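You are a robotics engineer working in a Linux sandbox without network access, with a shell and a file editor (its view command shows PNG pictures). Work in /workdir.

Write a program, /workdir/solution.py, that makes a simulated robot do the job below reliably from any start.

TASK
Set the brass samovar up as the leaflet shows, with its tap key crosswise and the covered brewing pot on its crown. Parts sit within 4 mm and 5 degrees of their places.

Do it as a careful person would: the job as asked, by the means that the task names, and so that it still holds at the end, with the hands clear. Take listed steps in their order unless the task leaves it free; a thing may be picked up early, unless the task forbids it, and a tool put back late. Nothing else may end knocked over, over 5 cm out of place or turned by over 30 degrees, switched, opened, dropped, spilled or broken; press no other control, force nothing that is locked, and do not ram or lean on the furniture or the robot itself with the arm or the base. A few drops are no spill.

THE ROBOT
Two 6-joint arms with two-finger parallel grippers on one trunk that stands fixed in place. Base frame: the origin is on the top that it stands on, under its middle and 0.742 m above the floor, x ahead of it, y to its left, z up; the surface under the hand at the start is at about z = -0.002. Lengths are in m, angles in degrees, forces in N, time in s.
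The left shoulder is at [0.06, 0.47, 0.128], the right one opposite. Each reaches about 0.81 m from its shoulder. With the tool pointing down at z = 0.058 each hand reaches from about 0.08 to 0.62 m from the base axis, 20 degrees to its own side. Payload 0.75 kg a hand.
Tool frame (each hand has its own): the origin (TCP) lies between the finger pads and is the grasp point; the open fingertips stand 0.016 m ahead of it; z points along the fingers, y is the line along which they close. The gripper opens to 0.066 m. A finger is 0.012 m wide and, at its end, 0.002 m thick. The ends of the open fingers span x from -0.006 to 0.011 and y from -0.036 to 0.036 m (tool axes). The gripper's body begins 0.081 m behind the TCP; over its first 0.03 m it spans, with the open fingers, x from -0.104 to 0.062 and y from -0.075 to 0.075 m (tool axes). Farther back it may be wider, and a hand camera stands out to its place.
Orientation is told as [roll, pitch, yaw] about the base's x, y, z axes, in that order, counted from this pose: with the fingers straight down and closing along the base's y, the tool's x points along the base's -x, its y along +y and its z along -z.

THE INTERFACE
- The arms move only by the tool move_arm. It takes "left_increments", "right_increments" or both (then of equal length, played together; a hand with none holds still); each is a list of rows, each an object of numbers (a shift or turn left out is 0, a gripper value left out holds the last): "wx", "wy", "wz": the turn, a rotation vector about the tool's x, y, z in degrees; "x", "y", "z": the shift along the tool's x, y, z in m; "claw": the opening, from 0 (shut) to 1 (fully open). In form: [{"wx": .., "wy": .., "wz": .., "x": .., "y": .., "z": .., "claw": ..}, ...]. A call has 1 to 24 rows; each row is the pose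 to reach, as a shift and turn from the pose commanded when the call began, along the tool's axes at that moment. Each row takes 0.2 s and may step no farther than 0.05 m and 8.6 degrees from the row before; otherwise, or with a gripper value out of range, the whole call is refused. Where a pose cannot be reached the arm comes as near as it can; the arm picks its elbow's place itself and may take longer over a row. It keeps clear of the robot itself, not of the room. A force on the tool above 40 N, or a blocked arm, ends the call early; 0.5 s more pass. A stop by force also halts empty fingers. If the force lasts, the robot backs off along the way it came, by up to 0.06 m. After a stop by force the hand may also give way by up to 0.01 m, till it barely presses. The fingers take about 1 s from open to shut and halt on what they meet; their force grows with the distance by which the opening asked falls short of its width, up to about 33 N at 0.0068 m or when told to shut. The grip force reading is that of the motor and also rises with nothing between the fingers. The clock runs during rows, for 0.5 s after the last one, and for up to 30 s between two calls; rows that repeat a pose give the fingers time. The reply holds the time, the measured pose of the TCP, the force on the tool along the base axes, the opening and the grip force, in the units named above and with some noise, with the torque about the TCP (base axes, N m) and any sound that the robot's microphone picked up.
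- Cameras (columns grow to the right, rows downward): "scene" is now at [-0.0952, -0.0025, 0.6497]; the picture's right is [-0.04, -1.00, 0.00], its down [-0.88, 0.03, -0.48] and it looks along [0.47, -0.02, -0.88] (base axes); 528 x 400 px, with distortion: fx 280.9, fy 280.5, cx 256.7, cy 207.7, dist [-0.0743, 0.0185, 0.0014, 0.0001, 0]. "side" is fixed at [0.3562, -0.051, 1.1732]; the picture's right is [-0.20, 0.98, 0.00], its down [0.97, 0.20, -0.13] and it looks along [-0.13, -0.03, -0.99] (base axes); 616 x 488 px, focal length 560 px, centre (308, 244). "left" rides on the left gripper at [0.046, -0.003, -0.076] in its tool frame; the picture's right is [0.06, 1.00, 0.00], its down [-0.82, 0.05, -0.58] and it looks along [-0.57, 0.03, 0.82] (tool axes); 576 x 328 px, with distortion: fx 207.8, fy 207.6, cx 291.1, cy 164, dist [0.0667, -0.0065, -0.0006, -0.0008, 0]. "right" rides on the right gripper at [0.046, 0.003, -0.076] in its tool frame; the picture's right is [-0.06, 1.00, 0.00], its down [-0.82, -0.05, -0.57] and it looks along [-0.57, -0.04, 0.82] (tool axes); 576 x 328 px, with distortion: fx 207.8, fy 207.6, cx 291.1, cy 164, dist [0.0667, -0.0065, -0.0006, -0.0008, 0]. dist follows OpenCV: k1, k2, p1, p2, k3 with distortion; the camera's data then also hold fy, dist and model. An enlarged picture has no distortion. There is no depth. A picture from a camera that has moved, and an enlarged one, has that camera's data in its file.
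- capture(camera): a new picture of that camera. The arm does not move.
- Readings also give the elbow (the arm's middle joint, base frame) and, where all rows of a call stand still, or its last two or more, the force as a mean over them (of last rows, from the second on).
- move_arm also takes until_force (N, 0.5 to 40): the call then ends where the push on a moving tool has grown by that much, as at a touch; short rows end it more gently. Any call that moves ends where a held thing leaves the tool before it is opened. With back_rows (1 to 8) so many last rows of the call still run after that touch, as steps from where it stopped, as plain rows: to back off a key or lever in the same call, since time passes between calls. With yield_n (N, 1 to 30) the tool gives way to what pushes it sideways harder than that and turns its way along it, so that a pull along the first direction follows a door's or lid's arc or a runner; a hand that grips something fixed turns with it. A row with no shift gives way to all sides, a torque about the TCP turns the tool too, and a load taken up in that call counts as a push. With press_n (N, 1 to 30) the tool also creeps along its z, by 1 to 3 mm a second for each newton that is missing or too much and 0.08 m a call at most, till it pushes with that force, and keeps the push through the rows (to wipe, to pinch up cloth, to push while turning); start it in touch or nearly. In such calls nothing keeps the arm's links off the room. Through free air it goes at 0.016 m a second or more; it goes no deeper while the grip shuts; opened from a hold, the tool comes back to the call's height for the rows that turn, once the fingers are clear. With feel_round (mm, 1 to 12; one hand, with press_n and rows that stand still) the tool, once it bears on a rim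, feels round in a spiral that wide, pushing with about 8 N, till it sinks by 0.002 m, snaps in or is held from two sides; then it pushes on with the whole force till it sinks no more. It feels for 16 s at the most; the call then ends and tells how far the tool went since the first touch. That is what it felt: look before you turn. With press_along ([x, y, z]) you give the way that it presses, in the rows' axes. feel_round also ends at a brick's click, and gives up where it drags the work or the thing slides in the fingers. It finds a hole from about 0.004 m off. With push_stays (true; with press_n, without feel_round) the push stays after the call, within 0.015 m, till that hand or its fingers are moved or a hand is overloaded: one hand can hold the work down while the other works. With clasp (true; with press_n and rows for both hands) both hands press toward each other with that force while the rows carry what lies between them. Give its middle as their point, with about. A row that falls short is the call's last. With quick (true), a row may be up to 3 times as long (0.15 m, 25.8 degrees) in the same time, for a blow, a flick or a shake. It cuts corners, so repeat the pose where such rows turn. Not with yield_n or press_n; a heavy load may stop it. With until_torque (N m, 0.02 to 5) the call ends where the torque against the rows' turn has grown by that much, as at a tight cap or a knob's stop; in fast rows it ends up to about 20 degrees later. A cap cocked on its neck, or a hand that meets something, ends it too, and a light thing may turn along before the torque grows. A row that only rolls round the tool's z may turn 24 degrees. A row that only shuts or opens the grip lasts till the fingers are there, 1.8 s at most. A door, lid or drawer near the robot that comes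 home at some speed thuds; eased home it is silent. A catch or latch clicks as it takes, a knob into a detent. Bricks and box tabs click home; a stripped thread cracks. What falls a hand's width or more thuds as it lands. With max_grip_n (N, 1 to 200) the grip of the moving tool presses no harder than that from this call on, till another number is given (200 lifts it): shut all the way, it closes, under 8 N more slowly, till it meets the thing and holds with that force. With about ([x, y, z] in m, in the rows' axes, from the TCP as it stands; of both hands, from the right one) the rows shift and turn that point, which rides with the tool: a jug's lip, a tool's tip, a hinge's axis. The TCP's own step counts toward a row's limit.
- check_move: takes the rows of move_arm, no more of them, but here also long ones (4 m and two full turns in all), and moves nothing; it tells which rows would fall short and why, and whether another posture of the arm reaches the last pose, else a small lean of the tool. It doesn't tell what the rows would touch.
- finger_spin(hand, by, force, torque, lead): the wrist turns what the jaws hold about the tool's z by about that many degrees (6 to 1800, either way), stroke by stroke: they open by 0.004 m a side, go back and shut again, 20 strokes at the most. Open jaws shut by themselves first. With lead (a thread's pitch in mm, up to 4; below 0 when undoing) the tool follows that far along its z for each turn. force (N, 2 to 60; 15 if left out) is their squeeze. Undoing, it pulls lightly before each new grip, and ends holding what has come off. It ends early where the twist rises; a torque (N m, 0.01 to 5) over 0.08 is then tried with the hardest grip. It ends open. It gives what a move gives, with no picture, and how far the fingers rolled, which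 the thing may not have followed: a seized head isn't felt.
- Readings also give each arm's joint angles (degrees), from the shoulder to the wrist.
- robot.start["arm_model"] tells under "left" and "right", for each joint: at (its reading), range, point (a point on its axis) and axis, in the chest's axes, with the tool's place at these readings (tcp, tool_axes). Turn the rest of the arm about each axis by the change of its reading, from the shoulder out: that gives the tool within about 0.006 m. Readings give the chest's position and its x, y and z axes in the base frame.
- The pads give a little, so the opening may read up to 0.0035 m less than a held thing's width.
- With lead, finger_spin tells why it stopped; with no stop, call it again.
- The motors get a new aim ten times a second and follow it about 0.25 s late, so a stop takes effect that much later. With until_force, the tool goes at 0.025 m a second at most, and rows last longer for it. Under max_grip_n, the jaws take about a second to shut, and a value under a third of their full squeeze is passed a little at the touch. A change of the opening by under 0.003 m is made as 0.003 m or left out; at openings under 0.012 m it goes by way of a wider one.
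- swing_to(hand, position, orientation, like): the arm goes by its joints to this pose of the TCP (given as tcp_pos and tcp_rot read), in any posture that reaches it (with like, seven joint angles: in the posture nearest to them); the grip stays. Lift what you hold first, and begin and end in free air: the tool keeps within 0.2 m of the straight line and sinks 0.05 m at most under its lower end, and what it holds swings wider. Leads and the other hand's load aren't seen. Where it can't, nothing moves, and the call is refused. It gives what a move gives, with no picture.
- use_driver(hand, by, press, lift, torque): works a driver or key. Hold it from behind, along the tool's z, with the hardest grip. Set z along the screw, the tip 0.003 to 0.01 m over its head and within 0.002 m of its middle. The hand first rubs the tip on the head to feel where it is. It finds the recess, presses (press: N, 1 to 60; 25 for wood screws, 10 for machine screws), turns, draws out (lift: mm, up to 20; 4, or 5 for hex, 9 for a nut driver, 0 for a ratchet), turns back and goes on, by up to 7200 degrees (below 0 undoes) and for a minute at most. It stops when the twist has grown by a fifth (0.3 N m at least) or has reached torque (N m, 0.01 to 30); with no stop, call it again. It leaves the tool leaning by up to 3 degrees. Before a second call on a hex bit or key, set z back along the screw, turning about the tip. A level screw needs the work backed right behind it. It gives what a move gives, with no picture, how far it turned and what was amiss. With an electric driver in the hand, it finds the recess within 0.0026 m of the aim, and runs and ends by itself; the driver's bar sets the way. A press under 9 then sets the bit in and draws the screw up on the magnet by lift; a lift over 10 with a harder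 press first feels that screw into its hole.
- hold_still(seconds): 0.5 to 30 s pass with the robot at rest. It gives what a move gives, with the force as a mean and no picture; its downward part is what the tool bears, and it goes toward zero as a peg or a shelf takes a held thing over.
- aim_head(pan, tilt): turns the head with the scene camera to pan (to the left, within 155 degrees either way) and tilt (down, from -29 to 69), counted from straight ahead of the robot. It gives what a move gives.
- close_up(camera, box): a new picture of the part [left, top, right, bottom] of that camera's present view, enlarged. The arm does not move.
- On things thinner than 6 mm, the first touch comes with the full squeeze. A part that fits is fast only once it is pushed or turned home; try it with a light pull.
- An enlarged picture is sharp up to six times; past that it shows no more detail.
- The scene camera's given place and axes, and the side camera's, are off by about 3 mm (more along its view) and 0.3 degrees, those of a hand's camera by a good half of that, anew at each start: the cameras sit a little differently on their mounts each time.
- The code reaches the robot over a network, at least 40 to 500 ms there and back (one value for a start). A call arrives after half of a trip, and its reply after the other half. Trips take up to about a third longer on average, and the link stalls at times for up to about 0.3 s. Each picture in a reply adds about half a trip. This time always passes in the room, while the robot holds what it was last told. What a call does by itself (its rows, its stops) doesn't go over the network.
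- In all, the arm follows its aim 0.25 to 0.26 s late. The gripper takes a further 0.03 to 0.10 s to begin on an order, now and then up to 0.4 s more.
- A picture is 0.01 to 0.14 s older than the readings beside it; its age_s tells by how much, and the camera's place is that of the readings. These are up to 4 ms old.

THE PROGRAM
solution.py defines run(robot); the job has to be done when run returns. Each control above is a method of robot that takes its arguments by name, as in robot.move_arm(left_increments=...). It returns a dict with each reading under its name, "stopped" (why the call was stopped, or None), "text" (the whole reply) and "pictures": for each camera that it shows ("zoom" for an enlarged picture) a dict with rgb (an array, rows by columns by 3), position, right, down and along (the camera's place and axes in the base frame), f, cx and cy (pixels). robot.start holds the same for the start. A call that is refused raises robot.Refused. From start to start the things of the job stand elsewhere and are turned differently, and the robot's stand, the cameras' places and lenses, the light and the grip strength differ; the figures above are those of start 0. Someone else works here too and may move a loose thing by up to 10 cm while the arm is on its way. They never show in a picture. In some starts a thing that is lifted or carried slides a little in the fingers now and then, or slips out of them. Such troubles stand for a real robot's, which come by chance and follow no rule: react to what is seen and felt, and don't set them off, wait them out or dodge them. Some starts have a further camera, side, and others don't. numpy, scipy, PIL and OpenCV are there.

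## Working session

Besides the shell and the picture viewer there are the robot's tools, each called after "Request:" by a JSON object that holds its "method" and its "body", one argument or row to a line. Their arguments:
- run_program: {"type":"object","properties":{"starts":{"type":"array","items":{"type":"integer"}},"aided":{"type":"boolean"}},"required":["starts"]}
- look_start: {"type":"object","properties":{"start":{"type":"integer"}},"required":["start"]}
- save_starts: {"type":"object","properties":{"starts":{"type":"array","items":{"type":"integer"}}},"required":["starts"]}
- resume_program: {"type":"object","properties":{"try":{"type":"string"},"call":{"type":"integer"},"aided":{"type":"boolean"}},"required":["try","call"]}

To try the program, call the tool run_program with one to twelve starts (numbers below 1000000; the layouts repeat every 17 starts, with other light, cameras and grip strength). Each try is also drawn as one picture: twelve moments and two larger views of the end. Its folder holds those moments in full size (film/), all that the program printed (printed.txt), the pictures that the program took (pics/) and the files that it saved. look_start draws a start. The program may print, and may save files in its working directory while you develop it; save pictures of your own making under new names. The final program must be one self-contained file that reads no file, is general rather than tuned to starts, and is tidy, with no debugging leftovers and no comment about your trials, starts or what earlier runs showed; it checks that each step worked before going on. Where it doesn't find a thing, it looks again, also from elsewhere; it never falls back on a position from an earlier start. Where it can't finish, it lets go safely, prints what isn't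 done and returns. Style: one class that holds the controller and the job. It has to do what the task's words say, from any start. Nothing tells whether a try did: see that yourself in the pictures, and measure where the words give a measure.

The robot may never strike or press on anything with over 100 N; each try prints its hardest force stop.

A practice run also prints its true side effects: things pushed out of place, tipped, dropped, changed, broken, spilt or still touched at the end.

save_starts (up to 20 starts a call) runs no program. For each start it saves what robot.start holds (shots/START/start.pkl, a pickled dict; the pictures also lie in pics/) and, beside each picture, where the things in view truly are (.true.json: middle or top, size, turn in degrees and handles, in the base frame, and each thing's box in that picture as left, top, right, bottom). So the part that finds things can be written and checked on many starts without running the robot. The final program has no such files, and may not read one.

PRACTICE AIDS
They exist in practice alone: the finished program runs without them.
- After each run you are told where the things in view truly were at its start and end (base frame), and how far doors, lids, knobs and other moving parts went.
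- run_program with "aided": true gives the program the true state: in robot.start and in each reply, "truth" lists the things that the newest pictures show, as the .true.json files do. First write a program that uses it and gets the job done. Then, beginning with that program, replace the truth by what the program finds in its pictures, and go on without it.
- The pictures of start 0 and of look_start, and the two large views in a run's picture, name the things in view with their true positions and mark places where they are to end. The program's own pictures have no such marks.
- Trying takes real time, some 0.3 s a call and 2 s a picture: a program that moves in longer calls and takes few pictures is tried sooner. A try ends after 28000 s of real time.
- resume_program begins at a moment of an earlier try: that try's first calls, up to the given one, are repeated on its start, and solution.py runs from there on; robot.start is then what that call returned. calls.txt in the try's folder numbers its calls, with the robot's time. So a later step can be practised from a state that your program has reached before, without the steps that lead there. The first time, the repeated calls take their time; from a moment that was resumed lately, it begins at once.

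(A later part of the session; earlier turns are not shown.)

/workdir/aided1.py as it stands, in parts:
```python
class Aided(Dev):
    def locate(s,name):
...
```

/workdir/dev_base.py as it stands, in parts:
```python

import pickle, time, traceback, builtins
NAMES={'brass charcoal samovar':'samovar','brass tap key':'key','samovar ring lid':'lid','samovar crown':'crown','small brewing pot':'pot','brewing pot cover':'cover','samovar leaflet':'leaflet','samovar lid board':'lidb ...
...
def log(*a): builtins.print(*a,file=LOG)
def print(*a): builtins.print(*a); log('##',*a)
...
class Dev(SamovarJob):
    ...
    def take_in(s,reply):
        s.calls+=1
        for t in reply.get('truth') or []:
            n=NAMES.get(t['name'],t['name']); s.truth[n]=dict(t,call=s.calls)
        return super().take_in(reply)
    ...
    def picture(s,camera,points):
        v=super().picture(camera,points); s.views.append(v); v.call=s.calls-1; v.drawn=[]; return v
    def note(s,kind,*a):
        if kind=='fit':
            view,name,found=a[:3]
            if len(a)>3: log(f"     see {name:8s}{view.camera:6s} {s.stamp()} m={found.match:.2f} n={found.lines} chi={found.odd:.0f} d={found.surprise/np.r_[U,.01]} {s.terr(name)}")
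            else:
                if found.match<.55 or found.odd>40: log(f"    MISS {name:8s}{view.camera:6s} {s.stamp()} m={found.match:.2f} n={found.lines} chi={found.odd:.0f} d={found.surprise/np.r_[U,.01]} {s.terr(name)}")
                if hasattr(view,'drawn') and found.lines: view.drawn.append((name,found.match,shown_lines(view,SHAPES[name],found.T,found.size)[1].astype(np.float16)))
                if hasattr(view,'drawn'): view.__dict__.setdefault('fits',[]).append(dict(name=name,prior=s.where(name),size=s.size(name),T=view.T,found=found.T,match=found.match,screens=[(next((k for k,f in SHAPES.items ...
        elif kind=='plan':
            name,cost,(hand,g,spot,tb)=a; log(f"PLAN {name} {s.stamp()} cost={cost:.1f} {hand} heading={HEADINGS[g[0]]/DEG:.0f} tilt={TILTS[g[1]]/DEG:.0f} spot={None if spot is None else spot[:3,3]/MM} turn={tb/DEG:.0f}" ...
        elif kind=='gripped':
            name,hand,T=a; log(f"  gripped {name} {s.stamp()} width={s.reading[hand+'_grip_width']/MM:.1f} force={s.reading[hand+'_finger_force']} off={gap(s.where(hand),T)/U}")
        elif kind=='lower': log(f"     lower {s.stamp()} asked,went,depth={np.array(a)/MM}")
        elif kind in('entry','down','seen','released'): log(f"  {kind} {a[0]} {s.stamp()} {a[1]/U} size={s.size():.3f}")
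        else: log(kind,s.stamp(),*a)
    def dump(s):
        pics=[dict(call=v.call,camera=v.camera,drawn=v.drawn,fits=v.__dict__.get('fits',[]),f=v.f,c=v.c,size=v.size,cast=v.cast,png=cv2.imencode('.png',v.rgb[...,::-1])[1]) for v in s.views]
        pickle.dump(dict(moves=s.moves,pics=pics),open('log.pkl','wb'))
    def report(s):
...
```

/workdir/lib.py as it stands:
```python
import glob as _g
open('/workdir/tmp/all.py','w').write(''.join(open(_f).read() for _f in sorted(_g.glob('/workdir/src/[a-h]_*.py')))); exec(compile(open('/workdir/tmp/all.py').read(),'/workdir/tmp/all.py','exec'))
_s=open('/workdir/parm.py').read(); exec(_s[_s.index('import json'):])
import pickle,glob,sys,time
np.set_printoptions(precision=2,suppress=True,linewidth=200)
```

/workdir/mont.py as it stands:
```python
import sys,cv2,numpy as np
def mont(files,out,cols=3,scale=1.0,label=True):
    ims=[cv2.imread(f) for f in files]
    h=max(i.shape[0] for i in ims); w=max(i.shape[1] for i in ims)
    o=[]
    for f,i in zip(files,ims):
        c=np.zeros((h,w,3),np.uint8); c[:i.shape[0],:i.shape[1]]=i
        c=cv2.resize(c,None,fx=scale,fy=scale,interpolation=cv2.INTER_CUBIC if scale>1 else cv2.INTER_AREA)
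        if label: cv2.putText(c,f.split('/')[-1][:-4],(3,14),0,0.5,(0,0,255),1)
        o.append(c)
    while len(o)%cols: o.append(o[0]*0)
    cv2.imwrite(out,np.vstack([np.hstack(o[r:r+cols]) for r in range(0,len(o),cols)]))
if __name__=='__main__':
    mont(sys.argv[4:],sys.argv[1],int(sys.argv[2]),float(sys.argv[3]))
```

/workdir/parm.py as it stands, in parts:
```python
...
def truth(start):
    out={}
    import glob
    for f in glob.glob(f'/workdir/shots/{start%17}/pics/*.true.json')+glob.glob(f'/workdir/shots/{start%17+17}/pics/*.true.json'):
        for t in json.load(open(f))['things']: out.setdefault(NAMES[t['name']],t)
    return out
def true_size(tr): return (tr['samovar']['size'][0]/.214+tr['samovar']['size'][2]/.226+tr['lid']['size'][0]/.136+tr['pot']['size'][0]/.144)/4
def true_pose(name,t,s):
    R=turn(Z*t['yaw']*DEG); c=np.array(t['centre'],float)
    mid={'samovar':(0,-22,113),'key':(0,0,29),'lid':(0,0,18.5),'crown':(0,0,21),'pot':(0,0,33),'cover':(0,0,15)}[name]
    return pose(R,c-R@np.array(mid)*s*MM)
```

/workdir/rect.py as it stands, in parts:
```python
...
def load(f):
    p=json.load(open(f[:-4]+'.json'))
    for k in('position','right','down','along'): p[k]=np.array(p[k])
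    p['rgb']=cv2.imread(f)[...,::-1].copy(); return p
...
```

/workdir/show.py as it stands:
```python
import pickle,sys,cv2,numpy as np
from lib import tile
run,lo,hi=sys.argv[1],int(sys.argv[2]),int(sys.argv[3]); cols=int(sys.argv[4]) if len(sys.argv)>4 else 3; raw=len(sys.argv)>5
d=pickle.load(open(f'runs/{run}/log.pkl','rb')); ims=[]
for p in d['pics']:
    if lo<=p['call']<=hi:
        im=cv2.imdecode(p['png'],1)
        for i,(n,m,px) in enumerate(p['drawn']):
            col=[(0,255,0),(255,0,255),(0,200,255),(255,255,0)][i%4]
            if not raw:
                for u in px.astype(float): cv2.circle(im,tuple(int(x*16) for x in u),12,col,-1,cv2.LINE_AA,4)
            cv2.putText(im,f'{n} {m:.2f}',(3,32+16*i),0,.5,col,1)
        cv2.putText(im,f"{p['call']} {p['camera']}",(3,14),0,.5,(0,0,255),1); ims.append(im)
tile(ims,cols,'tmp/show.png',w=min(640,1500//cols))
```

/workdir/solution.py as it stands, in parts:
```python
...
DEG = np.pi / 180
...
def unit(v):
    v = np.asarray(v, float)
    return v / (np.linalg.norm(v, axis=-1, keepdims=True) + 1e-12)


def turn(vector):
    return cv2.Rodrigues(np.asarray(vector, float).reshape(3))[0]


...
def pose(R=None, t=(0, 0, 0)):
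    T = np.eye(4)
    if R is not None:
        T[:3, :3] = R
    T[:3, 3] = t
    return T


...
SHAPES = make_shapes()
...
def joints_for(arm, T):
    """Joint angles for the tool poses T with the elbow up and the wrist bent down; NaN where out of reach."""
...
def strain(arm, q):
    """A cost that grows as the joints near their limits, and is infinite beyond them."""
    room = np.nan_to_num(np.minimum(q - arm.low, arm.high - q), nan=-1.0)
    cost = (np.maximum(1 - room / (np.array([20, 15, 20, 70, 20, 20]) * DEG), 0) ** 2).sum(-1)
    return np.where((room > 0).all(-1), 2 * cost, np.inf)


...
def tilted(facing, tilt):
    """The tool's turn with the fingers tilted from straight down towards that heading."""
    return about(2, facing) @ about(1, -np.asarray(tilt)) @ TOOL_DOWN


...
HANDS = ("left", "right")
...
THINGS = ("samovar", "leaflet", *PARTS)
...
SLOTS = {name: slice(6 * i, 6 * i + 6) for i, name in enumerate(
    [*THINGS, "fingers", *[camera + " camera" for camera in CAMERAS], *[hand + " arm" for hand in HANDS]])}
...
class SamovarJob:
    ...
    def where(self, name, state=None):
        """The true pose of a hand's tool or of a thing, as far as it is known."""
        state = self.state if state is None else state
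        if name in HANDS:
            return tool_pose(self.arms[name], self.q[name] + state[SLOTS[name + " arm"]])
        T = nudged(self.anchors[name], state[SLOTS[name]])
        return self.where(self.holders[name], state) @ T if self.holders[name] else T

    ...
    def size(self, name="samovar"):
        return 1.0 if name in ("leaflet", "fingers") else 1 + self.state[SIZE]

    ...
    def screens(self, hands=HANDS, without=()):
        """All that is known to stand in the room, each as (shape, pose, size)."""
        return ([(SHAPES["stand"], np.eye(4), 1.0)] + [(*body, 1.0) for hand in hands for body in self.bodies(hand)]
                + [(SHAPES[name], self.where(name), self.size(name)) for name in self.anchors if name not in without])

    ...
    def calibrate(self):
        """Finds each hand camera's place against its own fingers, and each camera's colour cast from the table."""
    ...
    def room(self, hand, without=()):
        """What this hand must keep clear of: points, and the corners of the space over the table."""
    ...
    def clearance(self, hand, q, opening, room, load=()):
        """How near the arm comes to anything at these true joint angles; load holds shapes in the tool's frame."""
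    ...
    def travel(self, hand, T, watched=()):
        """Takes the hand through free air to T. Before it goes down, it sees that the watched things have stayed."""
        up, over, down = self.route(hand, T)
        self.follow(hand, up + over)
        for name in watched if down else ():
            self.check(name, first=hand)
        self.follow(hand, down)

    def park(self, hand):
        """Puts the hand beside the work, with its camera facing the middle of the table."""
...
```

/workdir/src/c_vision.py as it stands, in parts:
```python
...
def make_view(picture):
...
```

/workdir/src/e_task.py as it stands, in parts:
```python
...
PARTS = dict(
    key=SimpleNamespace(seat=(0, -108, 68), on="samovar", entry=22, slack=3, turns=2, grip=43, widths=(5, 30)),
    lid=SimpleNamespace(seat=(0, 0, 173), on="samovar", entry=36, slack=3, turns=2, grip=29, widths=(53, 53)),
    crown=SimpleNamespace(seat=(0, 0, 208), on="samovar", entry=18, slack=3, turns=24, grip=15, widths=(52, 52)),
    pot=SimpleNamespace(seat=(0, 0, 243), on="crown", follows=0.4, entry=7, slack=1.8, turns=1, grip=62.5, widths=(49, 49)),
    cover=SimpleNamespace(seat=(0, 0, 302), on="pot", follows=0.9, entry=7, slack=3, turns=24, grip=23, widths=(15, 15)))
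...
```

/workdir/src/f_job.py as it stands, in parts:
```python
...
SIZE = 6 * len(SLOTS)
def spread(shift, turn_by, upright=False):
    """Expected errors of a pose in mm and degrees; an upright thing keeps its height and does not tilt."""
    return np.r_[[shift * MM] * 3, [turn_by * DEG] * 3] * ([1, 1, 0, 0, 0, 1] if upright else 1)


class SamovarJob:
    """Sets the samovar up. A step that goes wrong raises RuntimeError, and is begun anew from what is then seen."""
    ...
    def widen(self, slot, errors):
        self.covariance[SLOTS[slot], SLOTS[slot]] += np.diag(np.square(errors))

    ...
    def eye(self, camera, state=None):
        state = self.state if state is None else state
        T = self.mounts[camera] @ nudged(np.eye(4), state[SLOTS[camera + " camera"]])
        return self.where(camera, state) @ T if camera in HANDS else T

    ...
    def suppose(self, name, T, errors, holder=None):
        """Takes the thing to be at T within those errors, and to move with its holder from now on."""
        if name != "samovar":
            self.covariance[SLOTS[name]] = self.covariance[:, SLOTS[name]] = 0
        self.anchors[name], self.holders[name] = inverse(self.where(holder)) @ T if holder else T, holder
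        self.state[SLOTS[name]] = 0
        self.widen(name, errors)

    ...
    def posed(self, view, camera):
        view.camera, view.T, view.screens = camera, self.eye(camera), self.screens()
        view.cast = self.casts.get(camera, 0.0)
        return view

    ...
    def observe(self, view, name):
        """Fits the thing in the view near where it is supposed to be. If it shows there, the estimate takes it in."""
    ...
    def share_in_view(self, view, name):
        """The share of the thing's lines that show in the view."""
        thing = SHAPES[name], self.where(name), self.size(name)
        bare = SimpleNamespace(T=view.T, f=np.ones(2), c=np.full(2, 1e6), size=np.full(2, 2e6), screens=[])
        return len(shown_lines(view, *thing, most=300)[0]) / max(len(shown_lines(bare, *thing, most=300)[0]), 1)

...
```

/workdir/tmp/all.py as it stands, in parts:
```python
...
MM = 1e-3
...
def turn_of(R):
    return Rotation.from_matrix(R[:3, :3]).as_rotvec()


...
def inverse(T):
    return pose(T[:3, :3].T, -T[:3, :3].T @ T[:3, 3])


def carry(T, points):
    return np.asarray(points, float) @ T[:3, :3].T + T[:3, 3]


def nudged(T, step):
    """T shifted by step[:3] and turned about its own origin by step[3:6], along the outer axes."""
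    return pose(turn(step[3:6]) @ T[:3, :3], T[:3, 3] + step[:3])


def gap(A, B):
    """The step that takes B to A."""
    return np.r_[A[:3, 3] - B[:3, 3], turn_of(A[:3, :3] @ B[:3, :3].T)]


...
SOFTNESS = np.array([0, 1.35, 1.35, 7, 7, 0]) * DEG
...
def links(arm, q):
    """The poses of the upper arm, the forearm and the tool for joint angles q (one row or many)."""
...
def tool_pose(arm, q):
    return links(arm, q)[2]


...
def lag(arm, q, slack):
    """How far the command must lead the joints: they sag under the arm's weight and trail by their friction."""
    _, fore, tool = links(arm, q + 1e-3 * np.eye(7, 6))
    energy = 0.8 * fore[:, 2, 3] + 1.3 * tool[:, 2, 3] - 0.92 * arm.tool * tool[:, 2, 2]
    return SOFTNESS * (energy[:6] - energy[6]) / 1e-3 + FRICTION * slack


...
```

```bash
cd /workdir && python mont.py tmp/m.png 3 0.8 runs/011_start8/pics/0{34,35,38,39,42,44}_zoom.png; sed -n '/LOCATE key/q;p' runs/011_start8/log.txt | cut -c1-150; cat runs/011_start8/pics/034_zoom.json | cut -c1-600
```

```text
     see fingers right  [0 t=0] m=0.98 n=160 chi=3 d=[ 0.7 -2.  -0.8  0.4 -0.   0.4 -0. ] 
     see fingers left   [0 t=0] m=0.93 n=160 chi=2 d=[-2.  -0.2 -0.3 -0.1 -0.3 -0.2  0. ] 
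     see samovar scene  [5 t=10] m=0.89 n=876 chi=1 d=[ 4.1  3.4  2.   0.1 -0.1 -0.  -0.5] err=[1.6 0.9 0.3] yaw=-0 tilt=0/0
     see samovar right  [6 t=10] m=0.69 n=757 chi=11 d=[-12.3  24.7  24.2   1.3   0.1   0.8   0.8] err=[2.3 1.6 5. ] yaw=-0 tilt=0/0
LOCATE samovar [0.305, -0.046, 0.107] -110.0 0 (2, 0)
     see leaflet scene  [8 t=10] m=0.74 n=276 chi=11 d=[ 9.4  0.5 -7.9 -0.5 -1.5 -0.3 -0.5] err=[ 4.5  0.2 -7.4] yaw=-0 tilt=0/0
     see leaflet side   [9 t=10] m=0.70 n=178 chi=9 d=[ -5.8 -13.6  -3.4  -0.2  -0.6  -0.2  -0.2] err=[ 4.6 -1.4 -8.5] yaw=-0 tilt=0/0
LOCATE leaflet [0.544, -0.344, 0.133] -95.0 0 (2, 0)
     see key     scene  [11 t=10] m=0.86 n=199 chi=1 d=[ 2.4  1.7  1.7  0.1 -0.1 -0.4  0.3] err=[1.4 1.1 1.2] yaw=-0 tilt=0/0
     see key     left   [12 t=10] m=0.82 n=226 chi=5 d=[-27.9  16.6 -26.9   3.6   1.6  -2.6   2. ] err=[1.5 0.7 0.8] yaw=-1 tilt=0/0
{"position": [0.0847, -0.0064, 0.3441], "right": [-0.983, 0.1635, 0.0844], "down": [0.1439, 0.3975, 0.9062], "along": [0.1147, 0.9029, -0.4142], "f": 1273.0, "cx": 300.1, "cy": 974.6, "age_s": 0.044}
```

View /workdir/tmp/m.png

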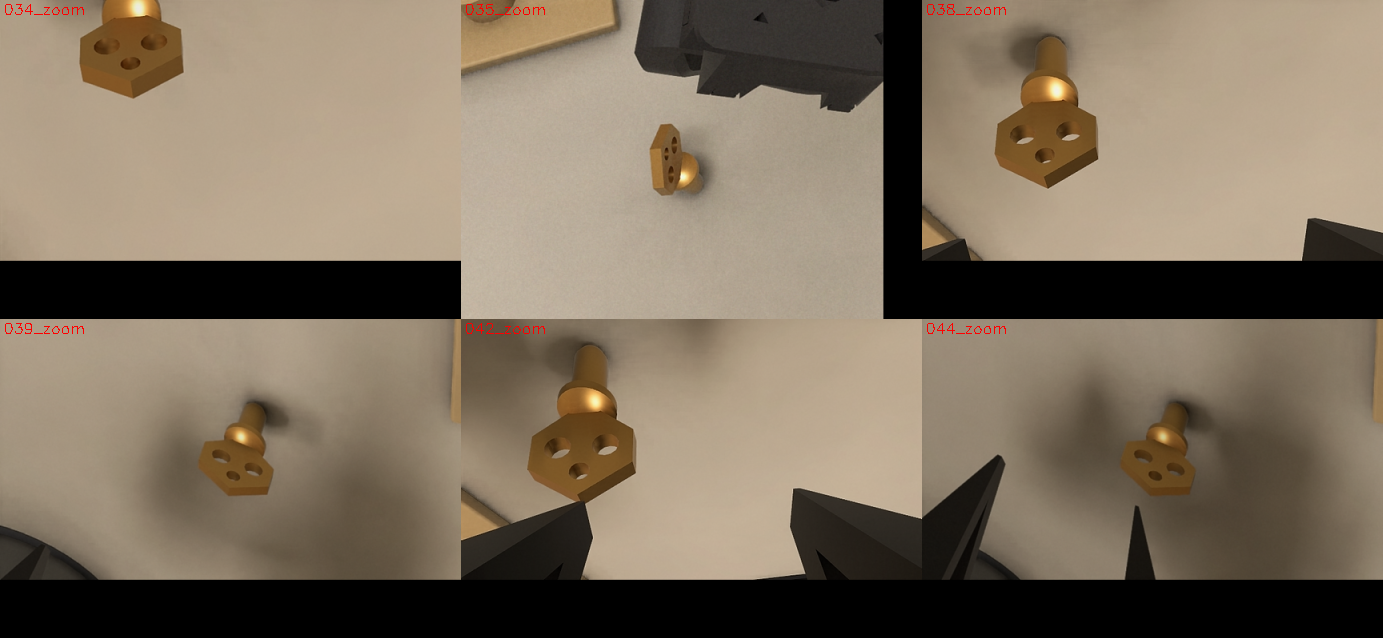

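```bash
cd /workdir && python - <<'EOF'
p='dev_base.py'; s=open(p).read()
s=s.replace("v=super().picture(camera,points); s.views.append(v); v.call=s.calls-1; v.drawn=[]; return v",
"v=super().picture(camera,points); v.drawn=[]; v.fits=[]\n        s.views.append(dict(call=s.calls-1,camera=camera,drawn=v.drawn,fits=v.fits,f=v.f,c=v.c,size=v.size,cast=v.cast,q=dict(s.q),jpg=cv2.imencode('.jpg',v.rgb[...,::-1],[1,93])[1])); return v")
s=s.replace("view.__dict__.setdefault('fits',[]).append","view.fits.append")
a=s.index("        pics=[dict(call=v.call"); b=s.index("        pickle.dump(dict(moves")
s=s[:a]+"        pics=s.views\n"+s[b:]
s=s.replace("import pickle, time,","cv2.setNumThreads(1)\nimport pickle, time,")
open(p,'w').write(s)
s=open('show.py').read().replace("p['png']","p['jpg']"); open('show.py','w').write(s)
EOF
python - <<'EOF'
import numpy, os
print({k:v for k,v in os.environ.items() if 'THREAD' in k})
try:
    from threadpoolctl import threadpool_info; print(threadpool_info())
except Exception as e: print(e)
EOF
rm -rf runs/011_start{0,5,6,10,13,17}/.link runs/00[24567]*/pics runs/009*/pics
sed -n '1,/^def run/p' aided1.py | head -n -1 > aided_base.py
cat > exp7.py <<'EOF'
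def run(robot):
    import os; log({k:v for k,v in os.environ.items() if 'THREAD' in k})
    j=Aided(robot); out=[]
    j.calibrate()
    for h in HANDS: j.park(h)
    for n in THINGS: j.locate(n)
    rng=np.random.default_rng(int(abs(robot.start['left_tcp_pos'][0])*1e4))
    for h in HANDS:
        arm=j.arms[h]; k=0
        for _ in range(4000):
            R=tilted(rng.uniform(0,2*np.pi),rng.uniform(-70,70)*DEG)@turn(Z*rng.uniform(-.5,.5))
            cam=R@j.mounts[h][:3,:3]; tgt=j.where('samovar')[:3,3]+[0,0,.13]
            p=tgt-unit(cam[:,2]+rng.uniform(-.7,.7)*cam[:,0]+rng.uniform(-.5,.1)*cam[:,1])*rng.uniform(.28,.42)-R@j.mounts[h][:3,3]
            T=pose(R,p); q=joints_for(arm,T)
            if not strain(arm,q)<3 or p[2]<.2 or j.clearance(h,q,66,j.room(h))<.05: continue
            try: j.state[SLOTS[h+' arm']]=0; j.travel(h,T)
            except RuntimeError as e: continue
            r=j.take_in(robot.capture(camera=h))
            out.append(dict(hand=h,q=j.q[h],slack=arm.slack.copy(),pic=r['pictures'][h],mount=j.mounts[h],screens=[(next((k for k,f in SHAPES.items() if f is form),None) or form.opening,T,z) for form,T,z in j.screens()]))
            k+=1
            if k>=16: break
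        j.park(h)
    pickle.dump(dict(out=out,start=dict(robot.start),truth=j.truth,where={n:j.where(n) for n in j.anchors},size=j.size(),state=j.state,arms=j.arms,casts=j.casts),open('log.pkl','wb'))
EOF
cat src/[a-h]_*.py dev_base.py aided_base.py exp7.py > solution.py
```

```text
{}
No module named 'threadpoolctl'
```

Request:
{"method": "run_program", "body": {
  "starts": [8,2,9,16],
  "aided": true
}}

```text
start 8: the program ran to its end; ended at 241 s after 118 calls; force stops 0; side effects: none; picture: runs/012_start8/film.png
truly, at the start (base frame, m): brass charcoal samovar middle [0.305, -0.046, 0.107], turned -110.0 degrees; brass tap key middle [0.129, 0.173, 0.027], turned 173.0 degrees; samovar ring lid middle [0.362, 0.251, 0.026], turned -12.0 degrees; samovar crown middle [0.098, -0.13, 0.02], turned 65.0 degrees; small brewing pot middle [0.336, -0.437, 0.036], turned -92.0 degrees; brewing pot cover middle [0.383, -0.273, 0.023], turned 32.0 degrees; teapot board middle [0.286, -0.332, 0.004], turned -87.0 degrees; samovar lid board middle [0.317, 0.304, 0.016], turned -83.0 degrees; samovar leaflet middle [0.544, -0.344, 0.133], turned -95.0 degrees
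truly, at the end (base frame, m): brass charcoal samovar middle [0.242, -0.001, 0.107], turned -109.0 degrees; brass tap key middle [0.129, 0.173, 0.027], turned 173.0 degrees; samovar ring lid middle [0.362, 0.251, 0.026], turned -12.0 degrees; samovar crown middle [0.098, -0.13, 0.02], turned 65.0 degrees; small brewing pot middle [0.336, -0.437, 0.036], turned -92.0 degrees; brewing pot cover middle [0.383, -0.273, 0.023], turned 32.0 degrees; teapot board middle [0.286, -0.332, 0.004], turned -87.0 degrees; samovar lid board middle [0.317, 0.304, 0.016], turned -83.0 degrees; samovar leaflet middle [0.544, -0.344, 0.133], turned -95.0 degrees

start 2: the program ran to its end; ended at 275 s after 139 calls; force stops 0; side effects: none; picture: runs/012_start2/film.png
truly, at the start (base frame, m): brass charcoal samovar middle [0.336, -0.067, 0.106], turned -105.0 degrees; brass tap key middle [0.271, 0.216, 0.03], turned -74.0 degrees; samovar ring lid middle [0.407, 0.296, 0.019], turned -177.0 degrees; samovar crown middle [0.162, -0.092, 0.012], turned 176.0 degrees; small brewing pot middle [0.259, -0.415, 0.034], turned 75.0 degrees; brewing pot cover middle [0.266, -0.259, 0.015], turned -131.0 degrees; teapot board middle [0.236, -0.322, -0.005], turned -111.0 degrees; samovar lid board middle [0.366, 0.23, 0.008], turned -124.0 degrees; samovar leaflet middle [0.507, -0.442, 0.124], turned -97.0 degrees
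truly, at the end (base frame, m): brass charcoal samovar middle [0.336, -0.067, 0.106], turned -105.0 degrees; brass tap key middle [0.271, 0.216, 0.03], turned -74.0 degrees; samovar ring lid middle [0.407, 0.296, 0.019], turned -177.0 degrees; samovar crown middle [0.162, -0.092, 0.012], turned 176.0 degrees; small brewing pot middle [0.259, -0.415, 0.034], turned 75.0 degrees; brewing pot cover middle [0.266, -0.259, 0.015], turned -131.0 degrees; teapot board middle [0.236, -0.322, -0.005], turned -111.0 degrees; samovar leaflet middle [0.507, -0.442, 0.124], turned -97.0 degrees; samovar lid board middle [0.366, 0.23, 0.008], turned -124.0 degrees

start 9: the program ran to its end; ended at 248 s after 123 calls; force stops 0; side effects: none; picture: runs/012_start9/film.png
truly, at the start (base frame, m): brass charcoal samovar middle [0.224, 0.024, 0.102], turned -92.0 degrees; brass tap key middle [0.397, 0.12, 0.023], turned 141.0 degrees; samovar ring lid middle [0.355, 0.362, 0.022], turned -131.0 degrees; samovar crown middle [0.197, -0.381, 0.024], turned -85.0 degrees; small brewing pot middle [0.166, -0.236, 0.036], turned 78.0 degrees; brewing pot cover middle [0.371, -0.201, 0.01], turned -45.0 degrees; samovar lid board middle [0.297, 0.35, 0.011], turned -112.0 degrees; teapot board middle [0.247, -0.292, 0.0], turned -66.0 degrees; samovar leaflet middle [0.538, -0.285, 0.129], turned -87.0 degrees
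truly, at the end (base frame, m): brass charcoal samovar middle [0.224, 0.024, 0.102], turned -92.0 degrees; brass tap key middle [0.397, 0.12, 0.023], turned 141.0 degrees; samovar ring lid middle [0.355, 0.362, 0.022], turned -131.0 degrees; samovar crown middle [0.197, -0.381, 0.024], turned -85.0 degrees; small brewing pot middle [0.166, -0.236, 0.036], turned 78.0 degrees; brewing pot cover middle [0.371, -0.201, 0.01], turned -45.0 degrees; samovar lid board middle [0.297, 0.35, 0.011], turned -112.0 degrees; teapot board middle [0.247, -0.292, 0.0], turned -66.0 degrees; samovar leaflet middle [0.538, -0.285, 0.129], turned -87.0 degrees

start 16: the program ran to its end; ended at 268 s after 131 calls; force stops 0; side effects: none; picture: runs/012_start16/film.png
truly, at the start (base frame, m): brass charcoal samovar middle [0.334, 0.009, 0.099], turned -114.0 degrees; brass tap key middle [0.25, 0.251, 0.021], turned -109.0 degrees; samovar ring lid middle [0.472, 0.23, 0.019], turned -107.0 degrees; samovar crown middle [0.193, -0.162, 0.022], turned 3.0 degrees; small brewing pot middle [0.329, -0.263, 0.033], turned 163.0 degrees; brewing pot cover middle [0.163, 0.016, 0.008], turned 70.0 degrees; samovar lid board middle [0.422, 0.284, 0.009], turned -92.0 degrees; teapot board middle [0.257, -0.269, -0.002], turned -108.0 degrees; samovar leaflet middle [0.542, -0.276, 0.126], turned -95.0 degrees
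truly, at the end (base frame, m): brass charcoal samovar middle [0.334, 0.009, 0.099], turned -114.0 degrees; brass tap key middle [0.25, 0.251, 0.021], turned -109.0 degrees; samovar ring lid middle [0.472, 0.23, 0.019], turned -107.0 degrees; samovar crown middle [0.193, -0.162, 0.022], turned 3.0 degrees; small brewing pot middle [0.329, -0.263, 0.033], turned 163.0 degrees; brewing pot cover middle [0.163, 0.016, 0.008], turned 70.0 degrees; teapot board middle [0.257, -0.269, -0.002], turned -108.0 degrees; samovar lid board middle [0.422, 0.284, 0.009], turned -92.0 degrees; samovar leaflet middle [0.542, -0.276, 0.126], turned -95.0 degrees
```

```bash
cd /workdir && cat > t14.py <<'EOF'
from lib import *
import copy
res={}
for st in map(int,sys.argv[1:]):
    d=pickle.load(open(f'runs/012_start{st}/log.pkl','rb'))
    j=SamovarJob(SimpleNamespace(start=d['start'])); j.calibrate()
    tr=truth(st); s=true_size(tr); base=j.state.copy()
    for o in d['out']:
        h=o['hand']; best=None
        for moved in ((0,1) if st==8 else (0,)):
            j.state=base.copy(); j.state[SIZE]=s-1; j.covariance[:]=0; j.anchors={}
            for n in ('samovar',*PARTS):
                if tr[n]['tilt']<2:
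                    t=dict(tr[n])
                    if moved and n=='samovar': t['centre']=[0.242,-0.001,0.107]; t['yaw']=-109
                    j.suppose(n,true_pose(n,t,s),np.r_[[.5*MM]*3,0,0,.5*DEG])
            j.q[h]=o['q']; j.mounts[h]=o['mount']; oh=HANDS[1-HANDS.index(h)]; side=np.sign(j.arms[oh].shoulder[1])
            j.q[oh]=joints_for(j.arms[oh],pose(tilted(-side*75*DEG,25*DEG),(0.24,side*0.43,0.35)))
            j.widen(h+' camera',spread(8,3))
            v=j.posed(make_view(o['pic']),h); ms={}
            def note(k,view,name,f,ok=False):
                if ok: ms[name]=f.match
            j.note=note
            for n in ('samovar','lid','pot','crown','cover','key','samovar'):
                if n in j.anchors and j.share_in_view(j.posed(v,h),n)>.35: j.observe(v,n)
            true_tool=j.eye(h)@inverse(j.eye(h,base))@j.where(h,base)
            sc=sum(ms.values())
            if best is None or sc>best[0]: best=(sc,true_tool,dict(ms))
        sc,T,ms=best
        read=tool_pose(j.arms[h],o['q']); dq=joints_for(j.arms[h],T)-o['q']
        g=lag(j.arms[h],o['q'],0*o['q'])/np.where(SOFTNESS>0,SOFTNESS,1)
        res.setdefault((st,h),[]).append(dict(q=o['q'],slack=o['slack'],T=T,read=read,ms=ms,arm=j.arms[h]))
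        if st in(8,) : print(st,h[0],(o['q']/DEG).round(),'dq',(dq/DEG).round(1),'tcp',(gap(T,read)/spread(1,1)).round(1),len(ms))
pickle.dump(res,open(f'tmp/post{sys.argv[1]}.pkl','wb'))
EOF
export OMP_NUM_THREADS=1; (python t14.py 2 9 16 > tmp/a.txt 2>&1 &) ; python t14.py 8; sleep 15; cat tmp/a.txt; grep THREAD runs/012_start8/log.txt; head -1 runs/012_start8/log.txt
```

```text
8 l [-86.   1.  66.  11.  95. -17.] dq [-1.5  0.5  0.3 -1.1 -1.5 -3.8] tcp [-13.7  -8.3  -4.3  -1.4   2.    1.4] 3
8 l [-94. -26. 120.   9.  57. -17.] dq [-2.6 -0.1  1.1  0.6 -1.7 -6.2] tcp [-13.4  -1.1  -4.   -1.3   2.6   2.4] 2
8 l [-69. -27.  98.   4.  85. -16.] dq [-2.8 -1.1  1.5 -0.4 -2.  -5.4] tcp [-14.1  -5.5  -1.4  -2.7   1.8   1.9] 2
8 l [-126.  -23.  122.   49.   75. -102.] dq [-1.1  1.1  0.3 -2.2 -0.6 -3.4] tcp [-11.7   2.3 -12.2   0.5   3.1   1.2] 4
8 l [-34.  -6.  87. -23.  96. 103.] dq [ 0.7 -0.8  0.6 -2.5 -1.5 -2.6] tcp [-0.5 -4.7  5.4 -2.6  1.1  3.3] 3
8 l [-24.  -7. 102. -32.  83. 103.] dq [ 1.  -0.6  0.7 -2.8 -1.8 -1.8] tcp [ 3.7 -3.6  4.7 -2.7  0.9  3.7] 3
8 l [-73.  -5.  72.  -2.  98. -20.] dq [-1.1  0.2  0.1 -1.6 -1.5 -3.8] tcp [-10.7  -8.9   0.2  -1.7   2.2   1.9] 4
8 l [-74. -16.  98.   6.  81.  -3.] dq [-0.5 -0.4  0.5 -2.  -1.2 -2.3] tcp [-8.9 -4.3  0.1 -2.   2.2  1.3] 1
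8 l [-38. -21.  99. -20.  96.  51.] dq [-0.1 -0.8  0.2 -2.2 -1.4 -3.4] tcp [-4.  -6.7  5.9 -2.5  1.   3. ] 3
8 l [-96.  31.  46.  41.  88. -94.] dq [-0.7  0.6  1.2 -1.2 -1.8 -3.6] tcp [-10.6  -6.7 -13.5  -1.7   1.9   0.6] 3
8 l [-23.   0.  91. -70.  78. -89.] dq [ 0.2 -1.  -0.5 -1.6 -2.1 -3.7] tcp [ 4.4 -0.7 15.3 -1.8  2.1  3.4] 2
8 l [-39.   6.  78. -15.  82.  30.] dq [ 0.1 -1.   1.5 -2.1 -2.6 -2.6] tcp [-2.2 -6.1  2.5 -3.   0.8  3. ] 2
8 l [-93.   2.  83.  14.  73. -16.] dq [-1.5 -1.7  4.1 -0.3 -4.3 -3.8] tcp [-13.7   1.5  -8.7  -2.4   1.9   0.9] 2
8 l [ -27.    0.   91.  -55.   72. -107.] dq [ 0.7 -1.   1.3 -2.8 -2.3 -2.3] tcp [ 4.1 -0.   8.  -2.7  2.3  3.9] 5
8 l [-31.  -4. 110. -45.  86. 117.] dq [ 0.7 -1.2  1.6 -2.7 -2.7 -2.1] tcp [ 2.9 -4.2  3.2 -1.6  1.   4.7] 3
8 l [-88.   7.  66.  28.  81. 128.] dq [-1.7  1.4 -1.3 -0.3  0.1 -2.6] tcp [-14.8 -10.1  -3.7  -1.1   1.3   0.3] 2
8 r [ 49.  -1.  77.   8.  88. -19.] dq [ 1.7  0.2 -0.  -3.9 -0.8  2. ] tcp [ 3.2  1.5 -1.3 -1.6 -2.8 -1.2] 3
8 r [135. -27. 135. -59.  68.  97.] dq [ 1.3  0.8 -0.5 -3.4 -0.7  2. ] tcp [-9.4  7.7  8.7  3.1 -0.6  1.8] 3
8 r [ 47.   2.  61.   2.  96. -18.] dq [ 0.8  0.4 -0.2 -3.1 -0.9  1. ] tcp [ 7.1 -0.2 -0.5 -1.2 -2.3 -1.6] 2
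8 r [78. -8. 83. -6. 88. 46.] dq [ 1.   0.8 -0.9 -3.1 -0.3  1.5] tcp [ 5.2  4.7  2.1  0.1 -2.6 -1.2] 3
8 r [ 92.   2.  88. -17.  82.  85.] dq [ 1.3  0.6 -0.8 -3.3 -0.3  1.6] tcp [ 1.5  6.3  4.   1.1 -3.  -0.1] 2
8 r [52. -1. 89. -0. 92.  6.] dq [-0.5 -0.8  0.8 -1.8 -1.4 -0.3] tcp [ 7.8 -5.2  0.5 -0.1 -2.3 -0.2] 2
8 r [  42.   -6.   98.   14.   87. -109.] dq [ 1.3  0.4 -0.  -3.2 -0.9  1.7] tcp [ 4.4 -0.5 -4.5 -2.2 -2.2 -0.5] 3
8 r [  76.  -26.  122.  -15.   27. -139.] dq [ 1.3  0.6 -0.4 -3.2 -1.   1.6] tcp [-3.3  6.2  3.   0.5 -2.   1.1] 4
8 r [ 62.  -1.  72.  29.  70. 166.] dq [ 1.6  0.5 -0.4 -3.6 -0.9  2. ] tcp [ 0.4  4.6 -4.4 -1.1 -1.7 -1.3] 3
8 r [ 46.  -2.  73.  -0. 103.  16.] dq [ 1.9  0.2 -0.2 -3.8 -0.6  2.4] tcp [ 3.   1.6  0.2 -1.9 -2.9 -1.7] 2
8 r [126. -25. 132. -46.  86. 100.] dq [ 1.1  0.3 -0.2 -3.3 -1.1  1.7] tcp [-2.9 10.5  6.9  3.3 -1.4  1.7] 3
8 r [ 94. -31. 130. -40.  60.  91.] dq [ 1.4  0.5 -0.3 -3.4 -0.8  1.9] tcp [-0.7  8.1  6.9  1.7 -2.3  1.1] 2
8 r [ 52. -28. 120. -11.  51.  -5.] dq [ 1.8  0.7 -0.4 -3.9 -0.5  2.5] tcp [ 3.1  4.3  2.  -1.  -2.3  0.1] 1
8 r [  91.    6.   67.  -34.   74. -107.] dq [ 0.4  1.  -1.6 -2.3 -0.5  1. ] tcp [ 2.5  6.6  7.6  1.6 -1.8 -0.6] 2
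8 r [  69.   -9.   77.   -1.   75. -161.] dq [ 0.4  0.7 -0.4 -2.3 -0.9  1.1] tcp [ 6.7  3.7  0.1  0.1 -1.6 -1.3] 3
8 r [47.  4. 79.  2. 93.  0.] dq [ 0.2  0.1 -0.5 -2.1 -0.1 -0.1] tcp [ 5.3 -2.6  2.1 -1.1 -1.9  0.1] 1
{'OPENBLAS_NUM_THREADS': '1', 'OMP_NUM_THREADS': '1'}
{'OPENBLAS_NUM_THREADS': '1', 'OMP_NUM_THREADS': '1'}
```

```bash
cd /workdir && cat > t15.py <<'EOF'
from lib import *
from scipy.optimize import least_squares
res={**pickle.load(open('tmp/post8.pkl','rb')),**pickle.load(open('tmp/post2.pkl','rb'))}
for (st,h),L in res.items():
    L=[o for o in L if len(o['ms'])>=2]; arm=L[0]['arm']; c=np.r_[truth(st)['samovar']['centre']]
    def torque(q):
        _,fore,tool=links(arm,q+1e-3*np.eye(7,6)); e=0.8*fore[:,2,3]+1.3*tool[:,2,3]-0.92*arm.tool*tool[:,2,2]+.03*tool[:,2,0]*-1; return (e[:6]-e[6])/1e-3
    def resid(p,mode):
        out=[]
        for o in L:
            dq=p[:6]*DEG
            if mode=='grav': dq=dq+p[12:18]*DEG*np.tanh(torque(o['q'])/.02)
            if mode=='slack': dq=dq+p[12:18]*DEG*o['slack']
            if mode=='gain': dq=dq+p[12:18]*DEG*o['q']
            T=tool_pose(arm,o['q']+dq)@nudged(np.eye(4),p[6:12]*spread(1,1))
            out.append(np.r_[(carry(inverse(T),c)-carry(inverse(o['T']),c))/MM,turn_of(T[:3,:3].T@o['T'][:3,:3])/DEG*2])
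        return np.array(out)
    line=f'{st} {h[0]} n={len(L)}'
    for mode in ('const','grav','slack','gain'):
        r=least_squares(lambda p:np.r_[resid(p,mode).ravel(),p[:6]/3,p[6:9]/2,p[9:12]/.3,p[12:]/1],np.zeros(18),loss='soft_l1',f_scale=1.5)
        R=resid(r.x,mode); line+=f'\n    {mode:6s} rms {np.sqrt((R[:,:3]**2).sum(1).mean()):.1f}mm med {np.median(np.linalg.norm(R[:,:3],axis=1)):.1f} rot {np.sqrt((R[:,3:]**2).sum(1).mean())/2:.2f} dq={r.x[:6].round(1)} x={r.x[12:].round(2)}'
    print(line)
EOF
python t15.py
```

```text
Traceback (most recent call last):
  File "/workdir/t15.py", line 3, in <module>
    res={**pickle.load(open('tmp/post8.pkl','rb')),**pickle.load(open('tmp/post2.pkl','rb'))}
                                                                 ~~~~^^^^^^^^^^^^^^^^^^^^^^
FileNotFoundError: [Errno 2] No such file or directory: 'tmp/post2.pkl'
```

```bash
cd /workdir && sleep 20; cat tmp/a.txt; python t15.py
```

```text
8 l n=15
    const  rms 2.0mm med 1.9 rot 1.13 dq=[ 0.5  0.2  0.4 -2.9 -1.9 -1.9] x=[0. 0. 0. 0. 0. 0.]
    grav   rms 2.0mm med 1.7 rot 1.14 dq=[ 0.5  0.2  0.3 -2.9 -1.8 -1.9] x=[ 0.   -0.02 -0.03 -0.08 -0.02 -0.38]
    slack  rms 1.9mm med 1.4 rot 1.10 dq=[ 0.5  0.1  0.5 -2.9 -1.9 -2. ] x=[ 0.07  0.08 -0.01  0.02  0.01 -0.12]
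    gain   rms 1.7mm med 1.7 rot 1.10 dq=[ 1.2 -0.2  0.1 -2.9 -1.7 -1.9] x=[0.58 0.78 0.32 0.13 0.05 0.03]
8 r n=14
    const  rms 1.9mm med 1.0 rot 0.60 dq=[ 1.4  0.2 -0.1 -3.4 -0.8  1.7] x=[0. 0. 0. 0. 0. 0.]
    grav   rms 1.9mm med 0.9 rot 0.60 dq=[ 1.4  0.2 -0.1 -3.4 -0.8  1.7] x=[ 0.   -0.02  0.02 -0.   -0.03  0.3 ]
    slack  rms 1.9mm med 0.8 rot 0.60 dq=[ 1.4  0.2 -0.2 -3.4 -0.8  1.8] x=[-0.01  0.02  0.02  0.    0.02 -0.01]
    gain   rms 1.8mm med 0.8 rot 0.58 dq=[ 1.2  0.2  0.1 -3.3 -0.9  1.7] x=[ 0.07 -0.44 -0.18  0.    0.04 -0.  ]
2 l n=16
    const  rms 2.2mm med 1.9 rot 0.80 dq=[ 0.8 -0.5  0.2 -2.6 -0.1  2. ] x=[0. 0. 0. 0. 0. 0.]
    grav   rms 2.2mm med 1.8 rot 0.82 dq=[ 0.8 -0.5  0.2 -2.6 -0.1  2. ] x=[ 0.    0.05 -0.03 -0.04  0.05  0.13]
    slack  rms 2.1mm med 1.8 rot 0.81 dq=[ 0.8 -0.4  0.1 -2.6 -0.   2. ] x=[ 0.01 -0.09  0.03 -0.11  0.04 -0.07]
    gain   rms 1.4mm med 1.2 rot 0.80 dq=[ 1.5 -0.7 -1.1 -2.6 -0.3  2. ] x=[0.62 1.05 0.75 0.04 0.53 0.01]
2 r n=15
    const  rms 0.8mm med 0.6 rot 0.31 dq=[ 0.1 -0.1  0.  -0.1 -0.1  1. ] x=[0. 0. 0. 0. 0. 0.]
    grav   rms 0.8mm med 0.7 rot 0.31 dq=[ 0.1 -0.1  0.  -0.1 -0.1  0.9] x=[-0.    0.01 -0.   -0.02 -0.   -0.13]
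    slack  rms 0.7mm med 0.4 rot 0.29 dq=[ 0.1 -0.  -0.  -0.1 -0.1  1. ] x=[-0.02  0.    0.04 -0.02  0.02  0.06]
    gain   rms 0.8mm med 0.6 rot 0.31 dq=[ 0.1 -0.1 -0.1 -0.1 -0.2  0.9] x=[ 0.01  0.11  0.07 -0.03  0.05  0.  ]
9 l n=12
    const  rms 2.1mm med 1.7 rot 0.89 dq=[-1.  -0.7  0.4  1.2 -1.8 -6. ] x=[0. 0. 0. 0. 0. 0.]
    grav   rms 2.1mm med 1.7 rot 0.88 dq=[-1.  -0.6  0.4  1.2 -1.8 -6. ] x=[ 0.    0.07 -0.04 -0.03  0.05  0.41]
    slack  rms 2.0mm med 1.7 rot 0.88 dq=[-1.  -0.7  0.4  1.2 -1.8 -6.1] x=[ 0.02  0.08 -0.01 -0.02  0.01  0.04]
    gain   rms 2.0mm med 1.5 rot 0.90 dq=[-0.9 -0.5  0.1  1.2 -1.8 -6.1] x=[ 0.05  0.57  0.01 -0.23  0.11  0.14]
9 r n=13
    const  rms 2.3mm med 1.9 rot 0.89 dq=[-0.7 -0.3 -0.2  0.4  1.6  0.1] x=[0. 0. 0. 0. 0. 0.]
    grav   rms 2.3mm med 1.8 rot 0.85 dq=[-0.7 -0.3 -0.   0.3  1.5 -0. ] x=[ 0.    0.03  0.    0.18  0.2  -0.26]
    slack  rms 2.3mm med 1.8 rot 0.84 dq=[-0.8 -0.2 -0.4  0.5  1.7  0. ] x=[-0.08  0.06  0.1  -0.04 -0.06  0.1 ]
    gain   rms 2.2mm med 1.6 rot 0.79 dq=[-0.8 -0.1 -1.5  0.4  1.6  0. ] x=[-0.01  0.79  0.74  0.09  0.13  0.06]
16 l n=16
    const  rms 2.1mm med 1.8 rot 0.64 dq=[ 0.4  0.7 -0.7  0.7  2.4  0.3] x=[0. 0. 0. 0. 0. 0.]
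    grav   rms 2.0mm med 1.9 rot 0.59 dq=[ 0.4  0.8 -0.6  0.8  2.4  0.3] x=[ 0.   -0.08  0.06  0.21  0.07 -0.09]
    slack  rms 1.9mm med 1.7 rot 0.65 dq=[ 0.4  0.7 -0.8  0.7  2.5  0.2] x=[-0.08 -0.03  0.06 -0.07  0.06 -0.11]
    gain   rms 1.3mm med 0.8 rot 0.63 dq=[ 0.1  1.1 -0.7  0.7  2.2  0.3] x=[-0.4  -0.58 -0.05  0.22  0.05  0.05]
16 r n=13
    const  rms 1.4mm med 1.2 rot 0.59 dq=[ 1.2  0.1 -0.2 -2.2 -0.9 -1.6] x=[0. 0. 0. 0. 0. 0.]
    grav   rms 1.2mm med 1.1 rot 0.61 dq=[ 1.1  0.1 -0.2 -2.2 -0.8 -1.7] x=[ 0.   -0.02  0.02 -0.04  0.17  0.  ]
    slack  rms 1.1mm med 1.2 rot 0.61 dq=[ 1.1  0.1 -0.2 -2.2 -0.9 -1.7] x=[ 0.04  0.12  0.05 -0.02  0.01  0.02]
    gain   rms 1.0mm med 0.9 rot 0.61 dq=[ 1.2  0.1 -0.1 -2.2 -1.1 -1.7] x=[-0.11  0.26 -0.02 -0.19  0.07  0.01]
```

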